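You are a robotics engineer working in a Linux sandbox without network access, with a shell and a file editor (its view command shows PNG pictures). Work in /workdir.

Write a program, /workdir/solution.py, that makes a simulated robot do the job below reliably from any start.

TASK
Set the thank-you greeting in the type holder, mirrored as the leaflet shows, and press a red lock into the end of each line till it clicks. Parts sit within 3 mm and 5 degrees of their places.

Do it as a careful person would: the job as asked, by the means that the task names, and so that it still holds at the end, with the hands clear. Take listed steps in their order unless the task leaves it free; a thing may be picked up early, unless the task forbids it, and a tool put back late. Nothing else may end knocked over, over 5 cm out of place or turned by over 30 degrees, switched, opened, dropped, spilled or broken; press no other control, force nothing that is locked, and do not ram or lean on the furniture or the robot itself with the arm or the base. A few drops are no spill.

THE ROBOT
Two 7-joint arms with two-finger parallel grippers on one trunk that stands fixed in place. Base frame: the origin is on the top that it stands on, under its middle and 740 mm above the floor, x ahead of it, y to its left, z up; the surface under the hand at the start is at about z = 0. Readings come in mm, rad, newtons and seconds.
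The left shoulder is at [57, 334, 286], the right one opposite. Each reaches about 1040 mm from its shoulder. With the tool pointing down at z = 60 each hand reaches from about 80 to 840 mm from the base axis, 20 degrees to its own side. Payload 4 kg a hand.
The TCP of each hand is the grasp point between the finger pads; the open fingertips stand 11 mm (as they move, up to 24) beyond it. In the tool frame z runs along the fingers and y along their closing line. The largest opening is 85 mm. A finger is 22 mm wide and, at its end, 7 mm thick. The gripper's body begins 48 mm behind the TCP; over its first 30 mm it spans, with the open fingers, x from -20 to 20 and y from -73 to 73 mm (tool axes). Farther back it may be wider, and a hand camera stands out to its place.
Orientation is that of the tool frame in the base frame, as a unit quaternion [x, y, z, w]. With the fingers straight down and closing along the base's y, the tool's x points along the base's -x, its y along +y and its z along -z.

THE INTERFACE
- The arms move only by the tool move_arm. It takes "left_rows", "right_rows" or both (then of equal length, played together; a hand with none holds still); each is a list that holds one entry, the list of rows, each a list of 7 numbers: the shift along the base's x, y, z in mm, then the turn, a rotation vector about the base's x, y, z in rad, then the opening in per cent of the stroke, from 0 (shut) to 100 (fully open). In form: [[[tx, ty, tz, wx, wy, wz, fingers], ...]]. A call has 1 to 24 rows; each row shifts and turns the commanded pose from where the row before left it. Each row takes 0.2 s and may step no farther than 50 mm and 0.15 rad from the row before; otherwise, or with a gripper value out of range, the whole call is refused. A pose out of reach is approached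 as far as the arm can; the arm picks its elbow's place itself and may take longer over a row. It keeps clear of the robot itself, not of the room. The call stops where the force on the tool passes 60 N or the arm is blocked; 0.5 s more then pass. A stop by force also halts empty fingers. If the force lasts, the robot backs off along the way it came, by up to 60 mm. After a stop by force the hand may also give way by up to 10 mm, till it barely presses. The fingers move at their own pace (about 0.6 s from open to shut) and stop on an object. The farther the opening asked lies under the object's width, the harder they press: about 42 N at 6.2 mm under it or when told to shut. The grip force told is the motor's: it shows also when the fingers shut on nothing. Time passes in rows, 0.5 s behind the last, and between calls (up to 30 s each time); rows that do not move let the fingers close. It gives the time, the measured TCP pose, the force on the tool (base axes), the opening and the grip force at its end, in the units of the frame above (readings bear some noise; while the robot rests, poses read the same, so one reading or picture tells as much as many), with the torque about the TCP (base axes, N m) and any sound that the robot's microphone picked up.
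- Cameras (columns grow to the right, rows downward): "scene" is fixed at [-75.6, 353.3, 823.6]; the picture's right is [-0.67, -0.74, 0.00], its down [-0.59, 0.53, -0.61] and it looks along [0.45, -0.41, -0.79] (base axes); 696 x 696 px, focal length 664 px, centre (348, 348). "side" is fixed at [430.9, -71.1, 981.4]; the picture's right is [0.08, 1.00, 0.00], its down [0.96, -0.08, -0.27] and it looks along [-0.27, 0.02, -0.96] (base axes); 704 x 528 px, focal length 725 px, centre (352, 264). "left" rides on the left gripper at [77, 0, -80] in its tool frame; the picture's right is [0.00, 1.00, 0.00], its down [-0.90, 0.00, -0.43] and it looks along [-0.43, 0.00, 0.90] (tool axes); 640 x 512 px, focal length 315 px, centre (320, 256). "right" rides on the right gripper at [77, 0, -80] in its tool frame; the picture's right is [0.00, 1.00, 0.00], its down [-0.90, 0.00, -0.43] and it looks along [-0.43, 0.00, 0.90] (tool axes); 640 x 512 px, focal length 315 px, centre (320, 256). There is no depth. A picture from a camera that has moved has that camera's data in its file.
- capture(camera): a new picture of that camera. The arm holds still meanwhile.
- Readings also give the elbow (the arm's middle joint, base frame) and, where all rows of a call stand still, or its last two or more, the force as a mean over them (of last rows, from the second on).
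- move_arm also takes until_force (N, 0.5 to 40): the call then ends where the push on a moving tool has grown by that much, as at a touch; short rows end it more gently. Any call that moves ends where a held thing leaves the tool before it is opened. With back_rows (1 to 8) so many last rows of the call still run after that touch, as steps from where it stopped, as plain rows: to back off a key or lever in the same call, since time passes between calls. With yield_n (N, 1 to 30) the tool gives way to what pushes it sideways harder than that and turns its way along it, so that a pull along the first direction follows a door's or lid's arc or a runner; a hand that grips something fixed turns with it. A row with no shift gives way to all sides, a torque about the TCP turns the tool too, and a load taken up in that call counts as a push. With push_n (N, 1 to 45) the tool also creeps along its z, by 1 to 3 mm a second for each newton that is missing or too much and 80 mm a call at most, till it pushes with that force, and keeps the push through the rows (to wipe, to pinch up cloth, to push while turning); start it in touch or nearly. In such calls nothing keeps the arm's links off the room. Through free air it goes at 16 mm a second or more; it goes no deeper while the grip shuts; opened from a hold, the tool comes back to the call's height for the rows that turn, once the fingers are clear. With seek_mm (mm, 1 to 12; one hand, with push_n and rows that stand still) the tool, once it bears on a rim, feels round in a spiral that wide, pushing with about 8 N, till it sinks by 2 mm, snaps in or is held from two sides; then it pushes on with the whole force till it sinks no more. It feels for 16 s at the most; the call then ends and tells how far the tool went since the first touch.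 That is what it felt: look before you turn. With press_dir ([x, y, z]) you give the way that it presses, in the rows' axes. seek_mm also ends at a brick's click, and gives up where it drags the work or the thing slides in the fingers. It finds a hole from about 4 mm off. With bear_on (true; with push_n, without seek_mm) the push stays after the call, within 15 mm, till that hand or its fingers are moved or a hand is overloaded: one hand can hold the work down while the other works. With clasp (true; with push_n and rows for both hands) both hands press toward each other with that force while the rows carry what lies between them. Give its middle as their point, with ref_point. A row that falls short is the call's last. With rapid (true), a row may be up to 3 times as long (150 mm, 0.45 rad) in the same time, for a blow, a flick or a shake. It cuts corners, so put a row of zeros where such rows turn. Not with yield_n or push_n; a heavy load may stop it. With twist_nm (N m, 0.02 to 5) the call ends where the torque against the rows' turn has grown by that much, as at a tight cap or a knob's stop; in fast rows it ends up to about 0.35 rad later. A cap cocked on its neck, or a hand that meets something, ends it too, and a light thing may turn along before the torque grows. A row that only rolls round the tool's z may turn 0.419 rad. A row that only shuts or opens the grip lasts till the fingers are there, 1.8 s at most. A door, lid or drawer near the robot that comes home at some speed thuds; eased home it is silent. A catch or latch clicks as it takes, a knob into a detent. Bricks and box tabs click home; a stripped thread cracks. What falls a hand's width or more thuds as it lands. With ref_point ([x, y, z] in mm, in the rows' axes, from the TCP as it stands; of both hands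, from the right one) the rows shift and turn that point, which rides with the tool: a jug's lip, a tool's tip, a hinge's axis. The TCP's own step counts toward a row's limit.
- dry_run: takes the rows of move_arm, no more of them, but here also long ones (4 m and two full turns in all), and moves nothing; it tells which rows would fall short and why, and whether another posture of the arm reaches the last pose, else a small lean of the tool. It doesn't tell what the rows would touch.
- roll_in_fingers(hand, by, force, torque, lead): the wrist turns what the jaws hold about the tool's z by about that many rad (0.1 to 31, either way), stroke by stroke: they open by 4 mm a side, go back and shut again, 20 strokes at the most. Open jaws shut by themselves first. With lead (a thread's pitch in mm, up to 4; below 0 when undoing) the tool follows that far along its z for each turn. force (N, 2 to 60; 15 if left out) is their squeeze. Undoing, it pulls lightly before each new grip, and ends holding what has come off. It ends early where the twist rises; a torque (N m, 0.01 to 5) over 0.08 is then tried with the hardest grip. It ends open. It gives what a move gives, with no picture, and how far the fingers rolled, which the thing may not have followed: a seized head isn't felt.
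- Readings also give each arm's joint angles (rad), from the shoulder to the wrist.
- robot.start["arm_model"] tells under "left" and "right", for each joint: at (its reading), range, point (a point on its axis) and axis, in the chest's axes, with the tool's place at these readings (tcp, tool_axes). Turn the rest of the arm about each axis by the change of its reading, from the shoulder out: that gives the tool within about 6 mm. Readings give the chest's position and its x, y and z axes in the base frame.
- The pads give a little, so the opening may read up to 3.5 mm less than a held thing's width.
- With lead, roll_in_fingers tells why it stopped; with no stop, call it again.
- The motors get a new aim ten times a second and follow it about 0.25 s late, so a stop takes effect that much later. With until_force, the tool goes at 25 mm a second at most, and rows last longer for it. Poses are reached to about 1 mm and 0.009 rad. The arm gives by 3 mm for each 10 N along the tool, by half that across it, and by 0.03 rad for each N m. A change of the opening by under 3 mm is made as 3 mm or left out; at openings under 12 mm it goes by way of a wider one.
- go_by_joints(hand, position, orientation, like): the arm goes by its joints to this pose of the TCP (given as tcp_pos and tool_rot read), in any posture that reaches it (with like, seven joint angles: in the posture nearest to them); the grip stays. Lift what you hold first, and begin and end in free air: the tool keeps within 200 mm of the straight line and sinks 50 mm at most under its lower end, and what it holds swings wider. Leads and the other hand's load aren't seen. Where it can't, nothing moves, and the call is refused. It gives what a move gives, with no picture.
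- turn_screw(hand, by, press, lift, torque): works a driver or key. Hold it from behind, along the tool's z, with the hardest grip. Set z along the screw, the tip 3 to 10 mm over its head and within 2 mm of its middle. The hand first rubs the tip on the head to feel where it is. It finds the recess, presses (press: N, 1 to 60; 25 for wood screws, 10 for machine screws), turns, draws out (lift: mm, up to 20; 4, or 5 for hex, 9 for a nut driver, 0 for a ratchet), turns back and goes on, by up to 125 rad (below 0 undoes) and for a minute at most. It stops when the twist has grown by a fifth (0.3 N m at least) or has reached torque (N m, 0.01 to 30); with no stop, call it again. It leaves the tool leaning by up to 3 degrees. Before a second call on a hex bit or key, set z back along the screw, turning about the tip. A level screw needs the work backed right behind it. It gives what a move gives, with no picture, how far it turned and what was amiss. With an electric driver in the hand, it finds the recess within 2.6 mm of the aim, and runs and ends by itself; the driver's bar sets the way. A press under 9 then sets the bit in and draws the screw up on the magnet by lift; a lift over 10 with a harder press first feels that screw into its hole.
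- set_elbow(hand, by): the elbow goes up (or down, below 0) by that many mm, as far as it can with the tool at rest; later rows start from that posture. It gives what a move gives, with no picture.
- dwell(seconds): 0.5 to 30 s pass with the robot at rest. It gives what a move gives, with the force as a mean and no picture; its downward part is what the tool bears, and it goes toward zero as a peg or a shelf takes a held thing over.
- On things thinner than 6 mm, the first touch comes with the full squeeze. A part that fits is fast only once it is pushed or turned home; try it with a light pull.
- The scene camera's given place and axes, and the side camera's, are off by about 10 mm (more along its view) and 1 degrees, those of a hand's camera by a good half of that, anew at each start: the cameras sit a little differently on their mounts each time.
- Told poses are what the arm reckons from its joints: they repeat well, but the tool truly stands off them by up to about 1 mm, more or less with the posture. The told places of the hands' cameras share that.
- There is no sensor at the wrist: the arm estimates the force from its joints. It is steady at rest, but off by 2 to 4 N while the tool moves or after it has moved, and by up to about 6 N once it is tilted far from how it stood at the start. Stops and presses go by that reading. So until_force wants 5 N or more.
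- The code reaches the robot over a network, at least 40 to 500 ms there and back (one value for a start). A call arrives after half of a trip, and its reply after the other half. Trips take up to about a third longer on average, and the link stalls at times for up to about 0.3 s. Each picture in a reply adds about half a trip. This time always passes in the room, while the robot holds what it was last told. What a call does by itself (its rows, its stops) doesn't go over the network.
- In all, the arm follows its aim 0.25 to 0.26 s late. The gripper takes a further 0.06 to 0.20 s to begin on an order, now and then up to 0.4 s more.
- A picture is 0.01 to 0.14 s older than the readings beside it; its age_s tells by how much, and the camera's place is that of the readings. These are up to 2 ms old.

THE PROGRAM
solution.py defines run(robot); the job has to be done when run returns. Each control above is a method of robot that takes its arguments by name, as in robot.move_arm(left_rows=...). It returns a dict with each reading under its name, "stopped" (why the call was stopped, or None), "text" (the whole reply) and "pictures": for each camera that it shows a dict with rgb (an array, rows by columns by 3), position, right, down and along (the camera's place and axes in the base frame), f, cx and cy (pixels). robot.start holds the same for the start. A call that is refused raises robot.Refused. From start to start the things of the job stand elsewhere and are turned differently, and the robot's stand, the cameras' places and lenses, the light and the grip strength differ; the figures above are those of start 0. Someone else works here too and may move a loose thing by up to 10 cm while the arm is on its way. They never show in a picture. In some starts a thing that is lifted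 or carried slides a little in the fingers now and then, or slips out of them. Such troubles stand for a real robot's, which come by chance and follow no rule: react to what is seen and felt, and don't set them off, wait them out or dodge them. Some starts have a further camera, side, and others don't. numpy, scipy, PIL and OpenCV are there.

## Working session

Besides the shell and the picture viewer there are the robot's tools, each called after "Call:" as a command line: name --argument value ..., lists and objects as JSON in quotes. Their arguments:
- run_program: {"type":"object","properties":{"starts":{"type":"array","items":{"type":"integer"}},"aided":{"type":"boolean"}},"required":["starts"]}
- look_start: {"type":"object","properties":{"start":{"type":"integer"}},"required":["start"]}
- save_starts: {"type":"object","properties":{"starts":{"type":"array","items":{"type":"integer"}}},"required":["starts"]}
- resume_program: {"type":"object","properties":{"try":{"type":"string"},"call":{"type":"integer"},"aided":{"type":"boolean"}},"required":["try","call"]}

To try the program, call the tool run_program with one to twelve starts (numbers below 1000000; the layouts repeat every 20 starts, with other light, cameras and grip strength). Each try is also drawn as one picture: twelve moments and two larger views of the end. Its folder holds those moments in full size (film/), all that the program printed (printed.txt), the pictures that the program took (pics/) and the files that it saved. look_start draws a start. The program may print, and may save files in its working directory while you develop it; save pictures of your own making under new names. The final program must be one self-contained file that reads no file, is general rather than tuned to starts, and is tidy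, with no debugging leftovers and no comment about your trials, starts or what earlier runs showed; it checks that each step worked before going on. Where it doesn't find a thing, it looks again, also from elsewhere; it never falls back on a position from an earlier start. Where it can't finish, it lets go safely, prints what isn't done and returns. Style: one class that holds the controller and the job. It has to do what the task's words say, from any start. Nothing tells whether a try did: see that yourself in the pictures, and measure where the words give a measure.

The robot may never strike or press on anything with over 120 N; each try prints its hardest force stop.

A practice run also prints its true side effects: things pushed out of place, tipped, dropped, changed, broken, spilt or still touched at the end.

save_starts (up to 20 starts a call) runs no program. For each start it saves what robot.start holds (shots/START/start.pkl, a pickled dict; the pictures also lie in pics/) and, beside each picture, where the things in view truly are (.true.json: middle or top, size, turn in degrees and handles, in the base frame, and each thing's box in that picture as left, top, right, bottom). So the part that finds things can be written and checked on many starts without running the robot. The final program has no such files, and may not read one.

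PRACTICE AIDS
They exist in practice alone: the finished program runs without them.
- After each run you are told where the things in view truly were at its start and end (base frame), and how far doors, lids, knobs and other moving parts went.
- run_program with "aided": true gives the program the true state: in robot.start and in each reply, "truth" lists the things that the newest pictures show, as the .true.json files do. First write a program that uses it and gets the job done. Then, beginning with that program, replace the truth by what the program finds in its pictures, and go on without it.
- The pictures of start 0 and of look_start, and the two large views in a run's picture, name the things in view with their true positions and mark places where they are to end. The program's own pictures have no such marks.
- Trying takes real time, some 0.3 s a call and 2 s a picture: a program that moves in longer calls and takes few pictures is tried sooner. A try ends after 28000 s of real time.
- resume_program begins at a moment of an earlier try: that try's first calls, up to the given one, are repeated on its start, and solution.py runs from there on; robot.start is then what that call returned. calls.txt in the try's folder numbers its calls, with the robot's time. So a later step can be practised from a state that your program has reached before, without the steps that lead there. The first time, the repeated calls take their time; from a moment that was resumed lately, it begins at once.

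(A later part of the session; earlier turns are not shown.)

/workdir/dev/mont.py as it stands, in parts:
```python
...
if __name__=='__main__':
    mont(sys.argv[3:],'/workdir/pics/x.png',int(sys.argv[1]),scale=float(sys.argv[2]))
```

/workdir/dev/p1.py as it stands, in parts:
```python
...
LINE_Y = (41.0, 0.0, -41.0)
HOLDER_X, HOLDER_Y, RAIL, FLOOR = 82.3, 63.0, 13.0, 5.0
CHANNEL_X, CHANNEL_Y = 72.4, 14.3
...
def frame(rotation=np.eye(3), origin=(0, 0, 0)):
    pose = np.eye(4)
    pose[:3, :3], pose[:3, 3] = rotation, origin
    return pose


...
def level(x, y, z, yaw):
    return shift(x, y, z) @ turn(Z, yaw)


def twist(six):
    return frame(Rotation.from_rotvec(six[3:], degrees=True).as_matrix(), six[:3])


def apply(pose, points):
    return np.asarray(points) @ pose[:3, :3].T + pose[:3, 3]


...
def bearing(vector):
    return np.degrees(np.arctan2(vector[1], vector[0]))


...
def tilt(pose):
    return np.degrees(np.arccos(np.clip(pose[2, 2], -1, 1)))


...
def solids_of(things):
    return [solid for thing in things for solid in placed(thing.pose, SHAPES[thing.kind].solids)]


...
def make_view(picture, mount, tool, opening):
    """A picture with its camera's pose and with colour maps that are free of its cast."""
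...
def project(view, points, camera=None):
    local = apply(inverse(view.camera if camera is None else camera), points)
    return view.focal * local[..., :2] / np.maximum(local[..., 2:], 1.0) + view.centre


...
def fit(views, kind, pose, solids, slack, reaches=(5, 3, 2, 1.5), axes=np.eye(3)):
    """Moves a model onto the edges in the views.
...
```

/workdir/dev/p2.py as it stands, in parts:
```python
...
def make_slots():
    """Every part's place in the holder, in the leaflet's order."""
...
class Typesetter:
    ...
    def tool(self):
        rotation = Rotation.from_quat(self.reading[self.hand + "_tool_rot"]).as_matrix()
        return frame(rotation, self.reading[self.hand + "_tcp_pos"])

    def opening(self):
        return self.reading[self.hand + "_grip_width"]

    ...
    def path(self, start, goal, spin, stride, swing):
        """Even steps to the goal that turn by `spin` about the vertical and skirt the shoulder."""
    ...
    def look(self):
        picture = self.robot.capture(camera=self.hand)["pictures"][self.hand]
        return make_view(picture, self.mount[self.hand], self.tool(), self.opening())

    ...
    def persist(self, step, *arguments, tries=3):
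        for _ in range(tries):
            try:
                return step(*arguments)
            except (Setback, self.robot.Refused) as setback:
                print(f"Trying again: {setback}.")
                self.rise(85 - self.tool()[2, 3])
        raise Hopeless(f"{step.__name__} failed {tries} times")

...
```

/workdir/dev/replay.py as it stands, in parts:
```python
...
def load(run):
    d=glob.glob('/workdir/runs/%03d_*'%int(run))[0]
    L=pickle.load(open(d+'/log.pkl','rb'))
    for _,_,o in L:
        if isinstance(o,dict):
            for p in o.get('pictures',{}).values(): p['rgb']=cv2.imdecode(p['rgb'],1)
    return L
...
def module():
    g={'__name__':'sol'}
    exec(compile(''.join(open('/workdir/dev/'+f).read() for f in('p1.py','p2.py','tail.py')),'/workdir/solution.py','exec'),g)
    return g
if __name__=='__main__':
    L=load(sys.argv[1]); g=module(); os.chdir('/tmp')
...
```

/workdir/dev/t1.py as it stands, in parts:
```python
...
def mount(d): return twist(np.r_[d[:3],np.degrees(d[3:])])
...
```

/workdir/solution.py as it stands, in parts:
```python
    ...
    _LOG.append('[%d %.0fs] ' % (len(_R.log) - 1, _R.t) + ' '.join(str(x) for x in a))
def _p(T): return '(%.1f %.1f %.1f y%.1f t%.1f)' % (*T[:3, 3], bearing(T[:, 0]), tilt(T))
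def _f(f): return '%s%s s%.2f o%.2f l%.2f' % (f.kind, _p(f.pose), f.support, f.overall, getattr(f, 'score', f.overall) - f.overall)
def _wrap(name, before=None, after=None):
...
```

View /workdir/runs/008_start0/film.png

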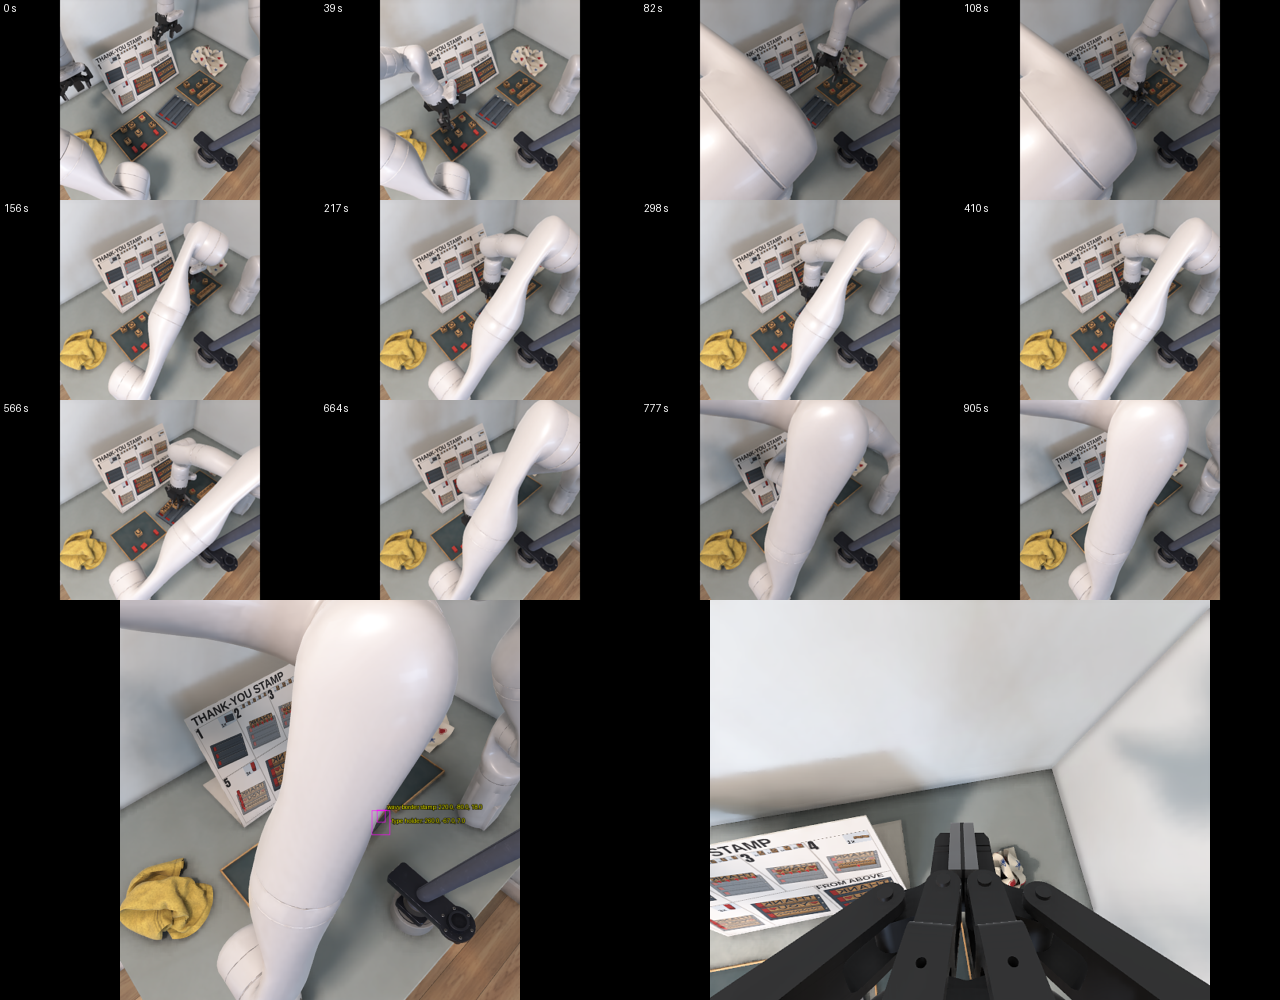

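```bash
cd /workdir && awk -F'[[ ]' '/^\[/{n=$2} n>=345' runs/008_start0/notes.txt | grep -v "holder True\|fingers 30\|  confirm" | cut -c1-190 | head -150
```

```text
[346 430s]   held 18 A(301.6 -66.6 51.8 y-82.2 t1.8) s0.53 o0.64 l0.72 change [0.0, 0.0, 0.0, 0.0, 0.0, 0.0]
[348 434s]   lower -0.1 xy [ 0.3 -0. ] 
[352 438s]   lower 2.5 xy [ 0.2 -0.4] touch
[356 442s]       -> A(301.6 -69.6 18.1 y-82.2 t1.1) s0.69 o0.80 l0.93 in holder [8.62, 41.1, 17.99, -0.01, 0.89, -0.23]
[357 442s] PLAN A left A (301.6 -69.6 18.1 y-82.2 t1.1) -> slot pitch 0 cost 0 roll 157 157
[359 444s]       -> A(301.6 -69.7 17.6 y-82.1 t1.5) s0.68 o0.78 l0.93 in holder [8.7, 41.13, 17.52, 0.2, 1.3, -0.1]
[361 448s]   lower 0.6 xy [-0.   0.4] 
[362 449s]   fingers 0 25.9 [-1.0, 0.1, -0.2]
[365 451s]   held 18 A(301.6 -66.6 51.4 y-82.1 t1.5) s0.57 o0.66 l0.78 change [-1.07, 0.29, 1.08, -0.02, 1.51, 0.17]
[367 454s]   lower 0.2 xy [0.4 0.3] 
[368 456s]   lower 1.1 xy [-0.5 -0.4] touch
[372 459s]       -> A(301.6 -69.1 17.1 y-82.1 t1.4) s0.73 o0.80 l0.93 in holder [7.86, 41.41, 16.95, 0.1, 1.21, -0.1]
[373 459s] PLAN N left N (270.6 78.4 16.2 y86.9 t0.1) -> slot pitch -24 cost 108 roll 149 325
[375 462s]       -> N(271.1 79.2 16.3 y86.7 t0.7) s0.78 o0.82 l0.78 in holder 
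[377 465s]   lower -1.0 xy [ 0.3 -0.1] 
[378 466s]   fingers 0 25.9 [-0.9, 0.9, 1.6]
[381 473s]   held 18 N(297.9 -39.6 60.9 y-82.1 t0.2) s0.64 o0.67 l0.71 change [0.0, 0.0, 0.0, 0.0, 0.0, 0.0]
[383 476s]   lower -0.4 xy [-0.3 -0.1] 
[387 481s]   lower 1.3 xy [0.6 0.4] touch
[391 485s]       -> N(297.3 -43.1 16.6 y-81.7 t0.5) s0.70 o0.76 l0.89 in holder [-18.28, 40.53, 16.52, 0.06, -0.52, 0.2]
[392 485s] PLAN K left K (345.2 193.7 16.3 y-96.2 t0.0) -> slot pitch 0 cost 15 roll 109 154
[395 493s]       -> K(345.8 194.1 16.2 y-95.8 t0.3) s0.74 o0.82 l0.87 in holder 
[397 496s]   lower 0.0 xy [-0.2 -0. ] 
[398 498s]   fingers 0 25.9 [2.2, -2.8, 1.7]
[401 501s]   held 18 K(293.2 -15.4 52.4 y-82.3 t0.0) s0.66 o0.72 l0.74 change [0.0, 0.0, 0.0, 0.0, 0.0, 0.0]
[403 504s]   lower -0.2 xy [-0.  -0.2] 
[406 508s]   lower 0.7 xy [-0.4  0.2] touch
[410 512s]       -> K(294.5 -16.9 16.3 y-82.2 t1.2) s0.68 o0.73 l0.92 in holder [-44.53, 41.47, 16.21, 0.23, 1.2, -0.28]
[411 512s] PLAN heart left heart (332.8 90.7 16.2 y-90.0 t0.0) -> slot pitch 0 cost 15 roll 131 163
[413 514s]       -> heart(333.2 91.2 16.5 y-90.3 t0.1) s0.86 o0.85 l0.94 in holder 
[415 518s]   lower 0.1 xy [0.8 0.2] 
[416 519s]   fingers 0 25.9 [-0.8, -0.1, 1.2]
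[419 522s]   held 1 heart(267.4 -124.0 52.0 y-82.1 t0.9) s0.70 o0.75 l0.79 change [-0.49, 0.02, -0.04, 0.05, 0.86, -0.08]
[421 525s]   lower 0.0 xy [ 0.8 -0.3] 
[423 528s]   lower 1.2 xy [ 0.  -0.4] touch
[427 532s]       -> heart(267.6 -126.4 16.2 y-81.7 t0.2) s0.79 o0.80 l0.95 in holder [59.96, -0.54, 16.2, -0.03, -0.14, 0.18]
[428 532s] PLAN Y left Y (282.6 -328.0 16.5 y-43.5 t0.2) -> slot pitch 0 cost 32 roll 208 162
[430 535s]       -> Y(282.6 -327.9 16.7 y-43.7 t0.4) s0.79 o0.83 l0.88 in holder 
[432 538s]   lower -0.2 xy [0.5 0.2] 
[433 540s]   fingers 0 25.9 [0.7, -1.3, 0.3]
[436 544s]   held 18 Y(263.1 -99.2 53.2 y-81.9 t0.9) s0.64 o0.68 l0.77 change [0.51, -0.18, 0.53, 0.08, -1.16, -0.04]
[438 546s]   lower -1.1 xy [ 0.5 -0.4] 
[440 549s]   lower 0.7 xy [-0.1  0.2] touch
[444 553s]       -> Y(263.8 -101.4 16.4 y-81.7 t0.7) s0.75 o0.78 l0.94 in holder [34.74, -0.64, 16.48, 0.18, 0.66, 0.22]
[445 553s] PLAN O left O (333.7 152.8 16.3 y-91.3 t0.0) -> slot pitch 0 cost 16 roll 122 161
[447 556s]       -> O(334.3 153.1 16.5 y-90.2 t0.2) s0.89 o0.90 l0.89 in holder 
[449 560s]   lower 0.3 xy [0.7 0.4] 
[450 561s]   fingers 0 25.9 [0.4, -0.1, 0.2]
[453 566s]   held 1 O(260.0 -69.6 51.9 y-82.0 t0.6) s0.65 o0.73 l0.77 change [-0.05, 0.18, 0.29, -0.02, 0.61, 0.1]
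[455 568s]   lower 0.0 xy [-0.1 -0.8] 
[459 573s]   lower 0.6 xy [ 0.2 -0.4] touch
[463 577s]       -> O(261.0 -73.5 16.1 y-82.0 t0.8) s0.76 o0.80 l0.94 in holder [6.6, 0.07, 15.95, -0.21, 0.64, -0.1]
[464 577s] PLAN U left U (281.6 153.3 16.3 y-90.1 t0.0) -> slot pitch 0 cost 13 roll 129 160
[466 580s]       -> U(282.0 153.9 16.3 y-90.4 t0.3) s0.85 o0.87 l0.90 in holder 
[468 583s]   lower 0.3 xy [-0.4 -0.7] 
[469 585s]   fingers 0 25.9 [1.6, -0.2, -0.2]
[472 589s]   held 1 U(256.2 -44.9 52.5 y-82.2 t0.2) s0.77 o0.80 l0.80 change [0.01, -0.68, 0.79, -0.07, -0.32, 0.21]
[472 589s]   holder False 
[477 597s]   held 1 U(255.9 -45.6 53.9 y-82.5 t0.3) s0.77 o0.80 l0.80 change [0.17, 0.71, -1.24, -0.01, 0.13, 0.18]
[479 600s]   lower 0.5 xy [ 0.5 -0.4] 
[483 605s]   lower 1.3 xy [-0.4 -0.2] touch
[487 608s]       -> U(256.7 -47.4 16.5 y-81.3 t0.7) s0.79 o0.84 l0.93 in holder [-19.83, -0.35, 16.29, -0.03, 0.57, 0.6]
[488 608s] PLAN heart left heart (280.6 -217.1 16.3 y164.8 t0.1) -> slot pitch 0 cost 21 roll 53 159
[490 613s]       -> heart(280.9 -217.7 16.5 y164.7 t0.3) s0.75 o0.80 l0.90 in holder 
[492 616s]   lower -0.9 xy [-0.1 -0.5] 
[493 618s]   fingers 0 25.9 [0.7, -1.1, 1.2]
[496 622s]   held 18 heart(254.4 -19.9 52.5 y-82.1 t0.7) s0.68 o0.73 l0.75 change [0.0, 0.0, 0.0, 0.0, 0.0, 0.0]
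[498 626s]   lower 0.9 xy [-0.4 -0.7] 
[500 628s]   lower 1.2 xy [0.5 0.3] touch
[504 632s]       -> heart(253.2 -22.7 16.7 y-81.9 t0.9) s0.77 o0.79 l0.95 in holder [-44.72, -0.29, 16.55, -0.05, 0.81, 0.12]
[505 632s] PLAN border left border (232.7 -280.1 17.0 y-89.9 t0.1) -> slot pitch 0 cost 10 roll 164 166
[507 635s]       -> border(232.7 -279.8 16.9 y-90.0 t0.4) s0.92 o0.91 l0.86 in holder 
[509 638s]   lower -0.5 xy [-0.2 -0.1] 
[510 640s]   fingers 0 25.9 [0.7, 0.2, 1.0]
[513 643s]   held 18 border(219.7 -78.4 53.0 y-81.7 t0.1) s0.84 o0.84 l0.71 change [0.0, 0.0, 0.0, 0.0, 0.0, 0.0]
[515 646s]   lower -0.3 xy [-0.   0.1] 
[519 651s]   lower 1.1 xy [ 0.3 -0. ] touch
[523 655s]       -> border(219.8 -80.5 16.5 y-81.9 t0.3) s0.90 o0.90 l0.83 in holder [7.72, -41.58, 16.68, -0.07, 0.15, -0.01]
[524 655s] PLAN lock left lock (228.8 92.2 15.9 y-91.0 t0.1) -> slot pitch 0 cost 6 roll 143 152
[526 658s]       -> lock(229.3 93.1 14.0 y-90.9 t0.1) s0.83 o0.80 l0.97 in holder 
[528 661s]   lower 0.8 xy [-0.1  0.1] 
[529 662s]   fingers 0 25.9 [-1.3, 0.8, 0.4]
[532 665s]   held 18 lock(291.0 3.2 52.3 y-81.7 t0.4) s0.00 o0.76 l0.84 change [0.0, 0.0, 0.0, 0.0, 0.0, 0.0]
[534 668s]   lower 0.2 xy [0.1 0.3] 
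[535 670s]   lower 0.2 xy [-0.   0.6] touch
[538 672s] survey left
[538 672s] PRINT Trying again: the lock is not where it was.
[542 683s] PLAN lock right lock (230.0 216.2 15.9 y-91.9 t0.0) -> slot pitch 0 cost 44 roll 195 222
[544 688s]       -> lock(232.2 216.2 15.6 y-90.8 t0.4) s0.80 o0.80 l1.00 in holder 
[546 692s]   lower -0.1 xy [-0.9  0.3] 
[547 694s]   fingers 0 25.9 [0.0, -0.8, -0.3]
[550 698s]   held 18 lock(291.6 3.4 51.4 y-81.9 t1.9) s0.00 o0.69 l1.00 change [0.0, 0.0, 0.0, 0.0, 0.0, 0.0]
[552 700s]   lower 11.2 xy [-0.1 -0.2] touch
[555 702s]   held 18 lock(292.8 2.6 51.9 y-81.6 t1.9) s0.00 o0.69 l1.00 change [0.0, 0.0, 0.0, 0.0, 0.0, 0.0]
[557 705s]   lower 11.5 xy [-0.6 -0.5] touch
[560 708s]   held 18 lock(291.6 2.6 51.1 y-81.6 t1.5) s0.00 o0.67 l1.00 change [0.0, 0.0, 0.0, 0.0, 0.0, 0.0]
[562 710s]   lower 11.0 xy [ 0.7 -0.5] touch
[565 713s]   held 18 lock(292.7 3.3 52.6 y-81.7 t2.0) s0.00 o0.67 l1.00 change [0.0, 0.0, 0.0, 0.0, 0.0, 0.0]
[567 716s]   lower 10.8 xy [-0.2  0.5] touch
[568 717s] PRINT Trying again: the lock does not go into its line.
[572 720s]   held 18 lock(280.1 103.9 52.2 y-60.0 t1.2) s0.00 o0.82 l1.00 change [0.0, 0.0, 0.0, 0.0, 0.0, 0.0]
[574 724s]   lower -0.5 xy [ 0.2 -0.2] touch
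[575 725s]   fingers 32.0 31.4 [1.3, -0.8, -0.7]
[577 726s] PLAN lock right lock (280.2 104.6 15.5 y-60.3 t0.3) -> slot pitch 0 cost 6 roll 236 223
[579 727s]       -> lock(280.2 104.5 15.5 y-60.2 t0.7) s0.75 o0.84 l1.00 in holder 
[581 730s]   lower 0.1 xy [-0.   0.2] 
[582 732s]   fingers 0 25.9 [1.5, 1.1, -0.2]
[585 735s]   held 18 lock(292.9 2.8 51.1 y-81.2 t0.6) s0.00 o0.70 l1.00 change [0.0, 0.0, 0.0, 0.0, 0.0, 0.0]
[587 738s]   lower 10.8 xy [0.2 0.2] touch
[590 740s]   held 18 lock(292.5 1.0 48.8 y-81.5 t2.2) s0.00 o0.70 l1.00 change [0.0, 0.0, 0.0, 0.0, 0.0, 0.0]
[592 743s]   lower 10.8 xy [0.2 0.2] touch
[595 745s]   held 18 lock(292.3 1.0 48.5 y-81.1 t2.8) s0.00 o0.74 l1.00 change [0.0, 0.0, 0.0, 0.0, 0.0, 0.0]
[597 748s]   lower 11.0 xy [ 0.6 -0.5] touch
[600 750s]   held 18 lock(292.4 0.6 48.5 y-81.6 t2.5) s0.00 o0.72 l1.00 change [0.0, 0.0, 0.0, 0.0, 0.0, 0.0]
[602 753s]   lower 10.6 xy [ 0.5 -0.8] touch
[603 754s] PRINT Trying again: the lock does not go into its line.
[607 756s]   held 18 lock(279.7 104.0 52.0 y-59.9 t0.9) s0.00 o0.88 l1.00 change [0.0, 0.0, 0.0, 0.0, 0.0, 0.0]
[609 760s]   lower -0.5 xy [0.  0.2] touch
[610 762s]   fingers 32.0 31.4 [0.6, -1.6, -0.5]
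[612 763s] PLAN lock right lock (280.1 105.1 15.5 y-60.1 t0.1) -> slot pitch 0 cost 6 roll 56 43
[614 769s] survey right 
      lock(224.8 169.8 16.6 y8.1 t3.8) s0.67 o0.65 l0.92 
      lock(293.6 5.2 18.0 y98.2 t173.5) s0.52 o0.61 l1.00
[614 769s] PRINT Trying again: the lock is not where it was.
[619 780s] survey right 
      lock(279.2 105.6 15.6 y120.3 t0.1) s0.83 o0.74 l1.00 
      lock(293.2 4.0 15.2 y98.3 t0.0) s0.76 o0.81 l1.00 
      lock(247.0 -2.1 3.5 y-82.1 t12.2) s0.77 o0.79 l0.97
[619 780s] PRINT Trying again: the lock is not where it was.
[621 788s]   lower 1.7 xy [0.9 0.2] touch
[625 793s] heard snap [[0.5, 0.1, 0.0], [-3.5, -4.2, 22.1]]
[628 795s] PLAN lock right lock (279.2 105.6 15.6 y-59.7 t0.1) -> slot pitch 0 cost 7 roll 236 218
[630 797s]       -> lock(279.8 105.5 15.5 y-60.0 t0.5) s0.77 o0.83 l1.00 in holder 
[632 800s]   lower -0.1 xy [0.7 0.5] 
[633 802s]   fingers 0 25.9 [0.7, 0.1, 0.6]
[636 804s]   held 18 lock(251.0 -3.8 50.6 y-81.8 t1.7) s0.00 o0.84 l1.00 change [0.0, 0.0, 0.0, 0.0, 0.0, 0.0]
[638 808s]   lower 0.1 xy [ 0.5 -0.3] 
[642 812s]   lower 2.1 xy [-0.1  0.2] touch
[645 815s]       -> lock(251.1 -2.6 16.7 y-82.0 t0.4) s0.81 o0.88 l1.00 in holder [-64.59, -0.29, 16.78, -0.29, -0.37, -0.3]
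[647 818s]   lower 2.6 xy [0.9 0.7] touch
[653 825s] heard snap [[0.7, -0.1, -0.1], [-2.6, -6.6, 33.5]]
[656 828s] PLAN lock right lock (224.8 169.8 16.6 y8.1 t3.8) -> slot pitch 0 cost 17 roll 297 213
[658 831s] survey right 
      lock(218.6 175.6 12.8 y-175.2 t89.9) s0.77 o0.83 l1.00
[658 831s] PRINT Trying again: the lock is not where it was.
[662 837s]       -> lock(218.3 175.7 12.8 y37.1 t90.3) s0.79 o0.84 l1.00 lock(218.4 175.8 13.0 y-74.6 t90.0) s0.76 o0.69 l1.00 in holder 
[663 837s] PLAN lock right lock (218.3 175.7 12.8 y37.1 t90.3) -> (320.0 144.9 16.0 y-120.0 t0.0) pitch -30 cost 103 roll 129 177
[663 837s] PLAN lock right lock (218.3 175.7 12.8 y37.1 t90.3) -> (320.0 144.9 16.0 y-120.0 t0.0) pitch -30 cost 103 roll 129 177
[665 841s]       -> lock(218.6 175.6 12.3 y172.0 t89.1) s0.68 o0.80 l1.00 in holder 
[667 845s]   lower 0.1 xy [ 0.1 -0.9] 
```

```bash
cd /workdir && cat > dev/vw.py <<'E'
import sys,re,glob,time; sys.path.insert(0,'/workdir/dev')
from replay import *
from PIL import Image
np.set_printoptions(suppress=True,precision=2,linewidth=200)
G={'__name__':'sol'}
exec(compile(''.join(open('/workdir/dev/'+f).read() for f in('p1.py','p2.py')),'/workdir/solution.py','exec'),G)
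globals().update({k:v for k,v in G.items() if not k.startswith('__') and k not in('run',)})
def P(T): return '(%.1f %.1f %.1f y%.1f t%.1f)' % (*T[:3, 3], bearing(T[:, 0] if abs(T[2,0])<.7 else -T[:,2]), tilt(T))
def F(f): return '%s%s s%.2f o%.2f l%.2f' % (f.kind, P(f.pose), f.support, f.overall, getattr(f, 'score', f.overall) - f.overall)
class Run:
    def __init__(s,n):
        s.L=load(n); s.dir=glob.glob('/workdir/runs/%03d_*'%n)[0]; s.notes=open(s.dir+'/notes.txt').read()
        s.mount={h:twist(np.array(eval(m))) for h,m in re.findall(r'calibrated (\w+) (\[.*?\])',s.notes)}
        s.caps=[i for i,l in enumerate(s.L) if l[0]=='capture']
    def view(s,i,cal=True):
        h=s.L[i][1]['camera']; r=[l[2] for l in s.L[:i] if isinstance(l[2],dict) and h+'_tcp_pos' in l[2]][-1]
        tool=frame(Rotation.from_quat(r[h+'_tool_rot']).as_matrix(),r[h+'_tcp_pos'])
        v=make_view(s.L[i][2]['pictures'][h],s.mount[h] if cal else np.eye(4),tool,r[h+'_grip_width']); v.hand=h; v.i=i; v.rgb=s.L[i][2]['pictures'][h]['rgb']
        return v
def crop(v,point,fits=(),r=60,k=4,img=None):
    c=np.round(project(v,np.array(point,float))).astype(int)
    im=v.rgb if img is None else img
    if im.ndim==2: im=np.dstack([im.astype(np.uint8)*(255 if im.dtype==bool else 1)]*3)
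    M=np.array([[k,0,-k*(c[0]-r)+(k-1)/2],[0,k,-k*(c[1]-r)+(k-1)/2]],float)
    im=cv2.warpAffine(np.ascontiguousarray(im),M,(2*r*k,2*r*k),flags=cv2.INTER_CUBIC)
    for f in fits:
        for m in f.matches:
            if m.view is v:
                for p,o,w in zip(project(v,apply(f.pose,m.points)),m.offset,m.weight):
                    cv2.circle(im,tuple(np.round(M@np.r_[p,1]).astype(int).tolist()),1,(0,255,0) if abs(o)<.8 and w>.2 else (0,120,255),-1)
    im=np.ascontiguousarray(im[::-1,::-1]); cv2.putText(im,str(getattr(v,'i','')),(3,14),0,.5,(255,255,0),1)
    return im
def sheet(ims,c,out='/workdir/pics/x.png'):
    h=max(i.shape[0] for i in ims); w=max(i.shape[1] for i in ims)
    S=np.zeros((h*((len(ims)+c-1)//c),w*c,3),np.uint8)
    for n,i in enumerate(ims): S[h*(n//c):h*(n//c)+i.shape[0],w*(n%c):w*(n%c)+i.shape[1]]=i
    Image.fromarray(S).save(out)
if __name__=='__main__':
    R=Run(int(sys.argv[1])); ims=[]
    for i in sys.argv[3:]:
        i=max(c for c in R.caps if c<=int(i)); im=np.ascontiguousarray(list(R.L[i][2]['pictures'].values())[0]['rgb'][::-1,::-1]); cv2.putText(im,str(i),(3,20),0,.7,(255,255,0),2); ims.append(im)
    sheet(ims,int(sys.argv[2]))
E
cat > dev/t4.py <<'E'
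from vw import *
R=Run(8); ims=[]
for i,p in ((23,(218,175,13)),(526,(230,92,16)),(532,(291,3,52)),(538,(291,3,17)),(614,(218,175,13)),(614,(291,3,17)),(658,(218,175,13)),(662,(218,175,13))):
    v=R.view(i); ims+=[crop(v,p,r=50,k=3),crop(v,p,r=50,k=3,img=v.red)]
sheet(ims,4)
E
python3 dev/t4.py; tail -25 runs/008_start0/notes.txt | cut -c1-180
```

```text
[663 837s] PLAN lock right lock (218.3 175.7 12.8 y37.1 t90.3) -> (320.0 144.9 16.0 y-120.0 t0.0) pitch -30 cost 103 roll 129 177
[665 841s]   confirm lock (218.3 175.7 12.8 y37.1 t90.3)
[665 841s]       -> lock(218.6 175.6 12.3 y172.0 t89.1) s0.68 o0.80 l1.00 in holder 
[667 845s]   lower 0.1 xy [ 0.1 -0.9] 
[668 846s]   fingers 0 25.9 [-0.6, 1.0, 0.3]
[671 853s]   held 18 lock(318.9 145.0 72.5 y-119.9 t0.8) s0.00 o0.89 l1.00 change [0.0, 0.0, 0.0, 0.0, 0.0, 0.0]
[673 858s]   lower 0.1 xy [ 0.7 -0.1] touch
[674 859s]   fingers 32.0 31.4 [3.5, 0.3, -0.6]
[676 860s] PLAN lock right lock (320.9 144.7 16.2 y-120.5 t0.4) -> slot pitch 0 cost 13 roll 178 213
[678 864s]   confirm lock (320.9 144.7 16.2 y-120.5 t0.4)
[678 864s]       -> lock(321.1 144.6 16.1 y-120.0 t0.5) s0.78 o0.75 l1.00 in holder 
[680 867s]   lower 0.0 xy [-0.2 -0.9] 
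[681 868s]   fingers 0 25.9 [0.5, 1.3, 1.3]
[684 872s]   held 18 lock(210.8 -9.9 50.1 y-81.4 t1.8) s0.00 o0.81 l1.00 change [0.0, 0.0, 0.0, 0.0, 0.0, 0.0]
[684 872s]   holder True holder(260.7 -66.2 0.0 y-81.9 t0.1) s0.79 o0.83 l0.00
[686 875s]   lower 0.4 xy [-0.5 -0.8] 
[688 878s]   lower 2.1 xy [0.  0.4] touch
[689 879s]   fingers 30.0 29.6 [2.3, -0.3, 0.8]
[691 880s]   holder True holder(260.5 -66.3 -0.0 y-82.0 t0.1) s0.84 o0.88 l0.00
[691 880s]   confirm lock (211.0 -7.6 17.1 y-81.6 t0.2)
[691 880s]       -> lock(210.7 -7.5 17.0 y-81.7 t0.4) s0.78 o0.86 l1.00 in holder [-65.09, -41.07, 17.07, 0.15, -0.29, 0.32]
[693 884s]   lower 2.5 xy [0.5 0.3] touch
[698 890s] heard snap [[0.7, -0.2, -0.1], [-0.8, -3.6, 27.1]]
[703 896s]   holder True holder(260.7 -67.0 -0.4 y-81.8 t0.0) s0.79 o0.82 l0.00
[706 905s] PRINT The greeting is set and locked.
```

View /workdir/pics/x.png

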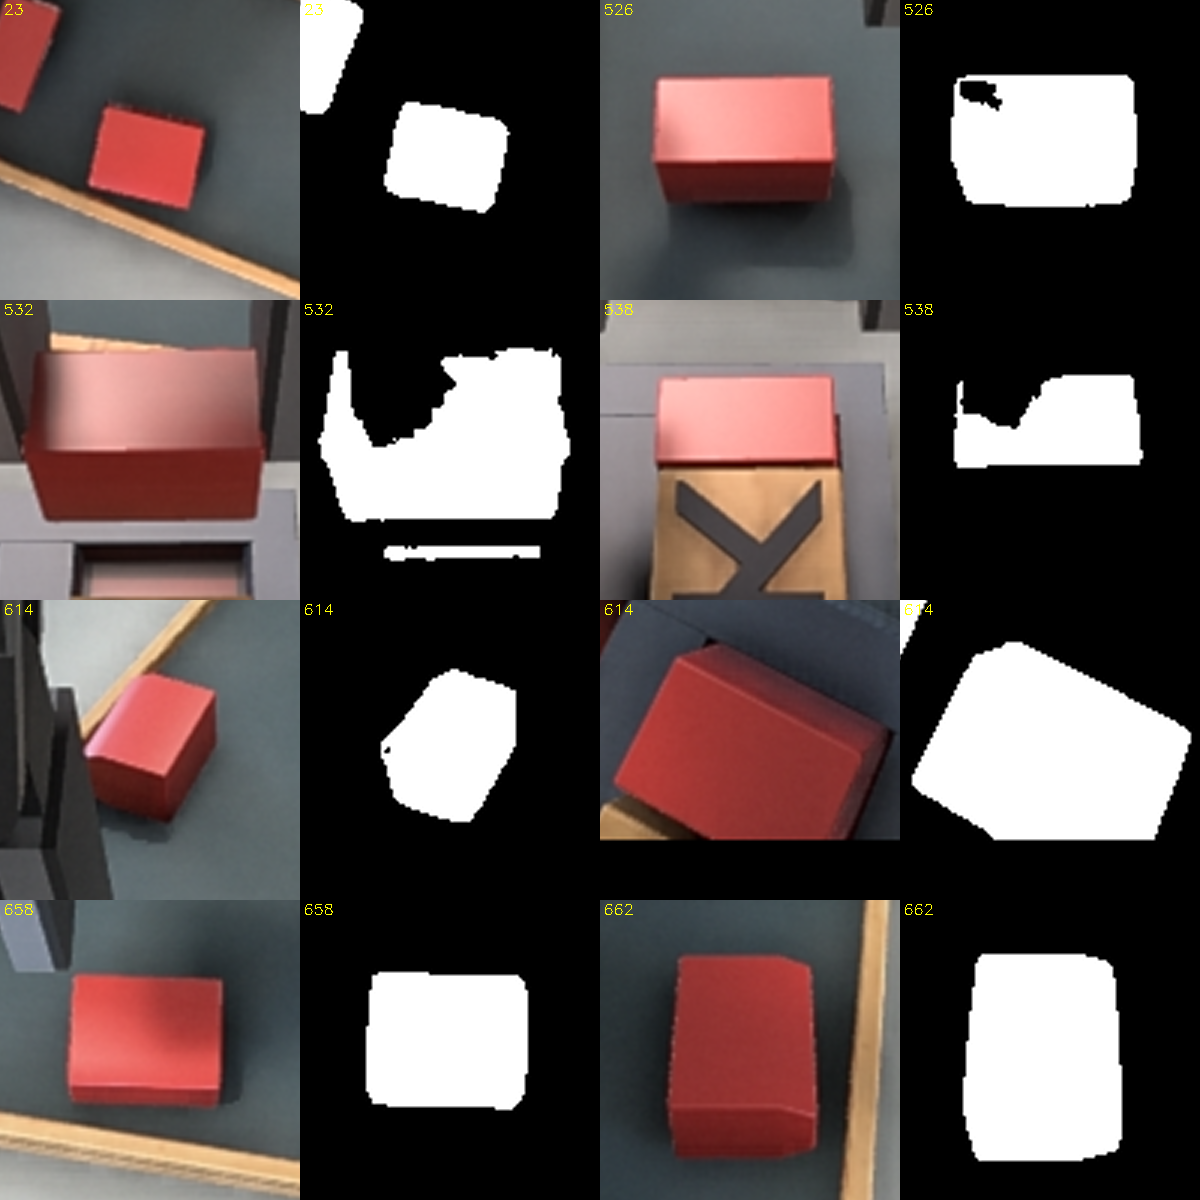

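```bash
cd /workdir && sed -i 's/82.3, 63.0, 13.0, 5.0/82.3, 63.0, 13.0, 6.0/' dev/p1.py && cat > dev/t4.py <<'E'
from vw import *
R=Run(8); ims=[]
for i,k,p,y in ((91,'A',(335.5,-231.9,16.3),166.4),(105,'A',(302.3,-69.6,16.3),-82),(97,'A',(302,-66.1,52.2),-82),(395,'K',(345.8,194.1,16.3),-95.8),(401,'K',(293.2,-15.4,52.4),-82.3),(391,'N',(297.3,-43.1,16.3),-81.7),(430,'Y',(282.6,-327.9,16.3),-43.7),(72,'H',(331.7,-281.1,16.3),-89.6),(413,'heart',(333.2,91.2,16.3),-90.3)):
    v=R.view(i); f=fit([v],k,level(*p,y),[],(3,3,.1,.1,.1,3)); print(F(f)); ims+=[crop(v,p,[f],r=48,k=5)]
sheet(ims,3)
v=R.view(472); H=level(260.1,-66.7,0,-81.9); S=solids_of([Record(kind=s.kind,pose=H@s.pose) for s in make_slots()[:8]]+[Record(kind='U',pose=level(256.2,-44.9,52.5,-82))])
f=fit([v],'holder',H,S,(3,3,.7,.1,.1,2)); print(F(f))
sheet([crop(v,(256,-60,13),[f],r=250,k=2)],1,'pics/y.png')
E
python3 dev/t4.py
```

```text
A(335.7 -232.0 16.3 y166.3 t0.0) s0.65 o0.75 l0.00
A(301.9 -68.7 16.3 y-81.2 t0.0) s0.58 o0.60 l0.00
A(302.1 -66.0 52.2 y-82.2 t0.0) s0.44 o0.60 l0.00
K(345.8 194.1 16.3 y-95.7 t0.0) s0.75 o0.82 l0.00
K(293.2 -15.3 52.4 y-82.5 t0.0) s0.67 o0.72 l0.00
N(297.3 -43.2 16.3 y-81.8 t0.0) s0.67 o0.73 l0.00
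Y(282.4 -327.7 16.3 y-43.8 t0.0) s0.77 o0.82 l0.00
H(331.7 -280.7 16.3 y-89.5 t0.0) s0.72 o0.81 l0.00
heart(333.2 91.3 16.3 y-90.3 t0.0) s0.84 o0.85 l0.00
holder(259.7 -66.8 0.1 y-82.0 t0.0) s0.48 o0.79 l0.00
```

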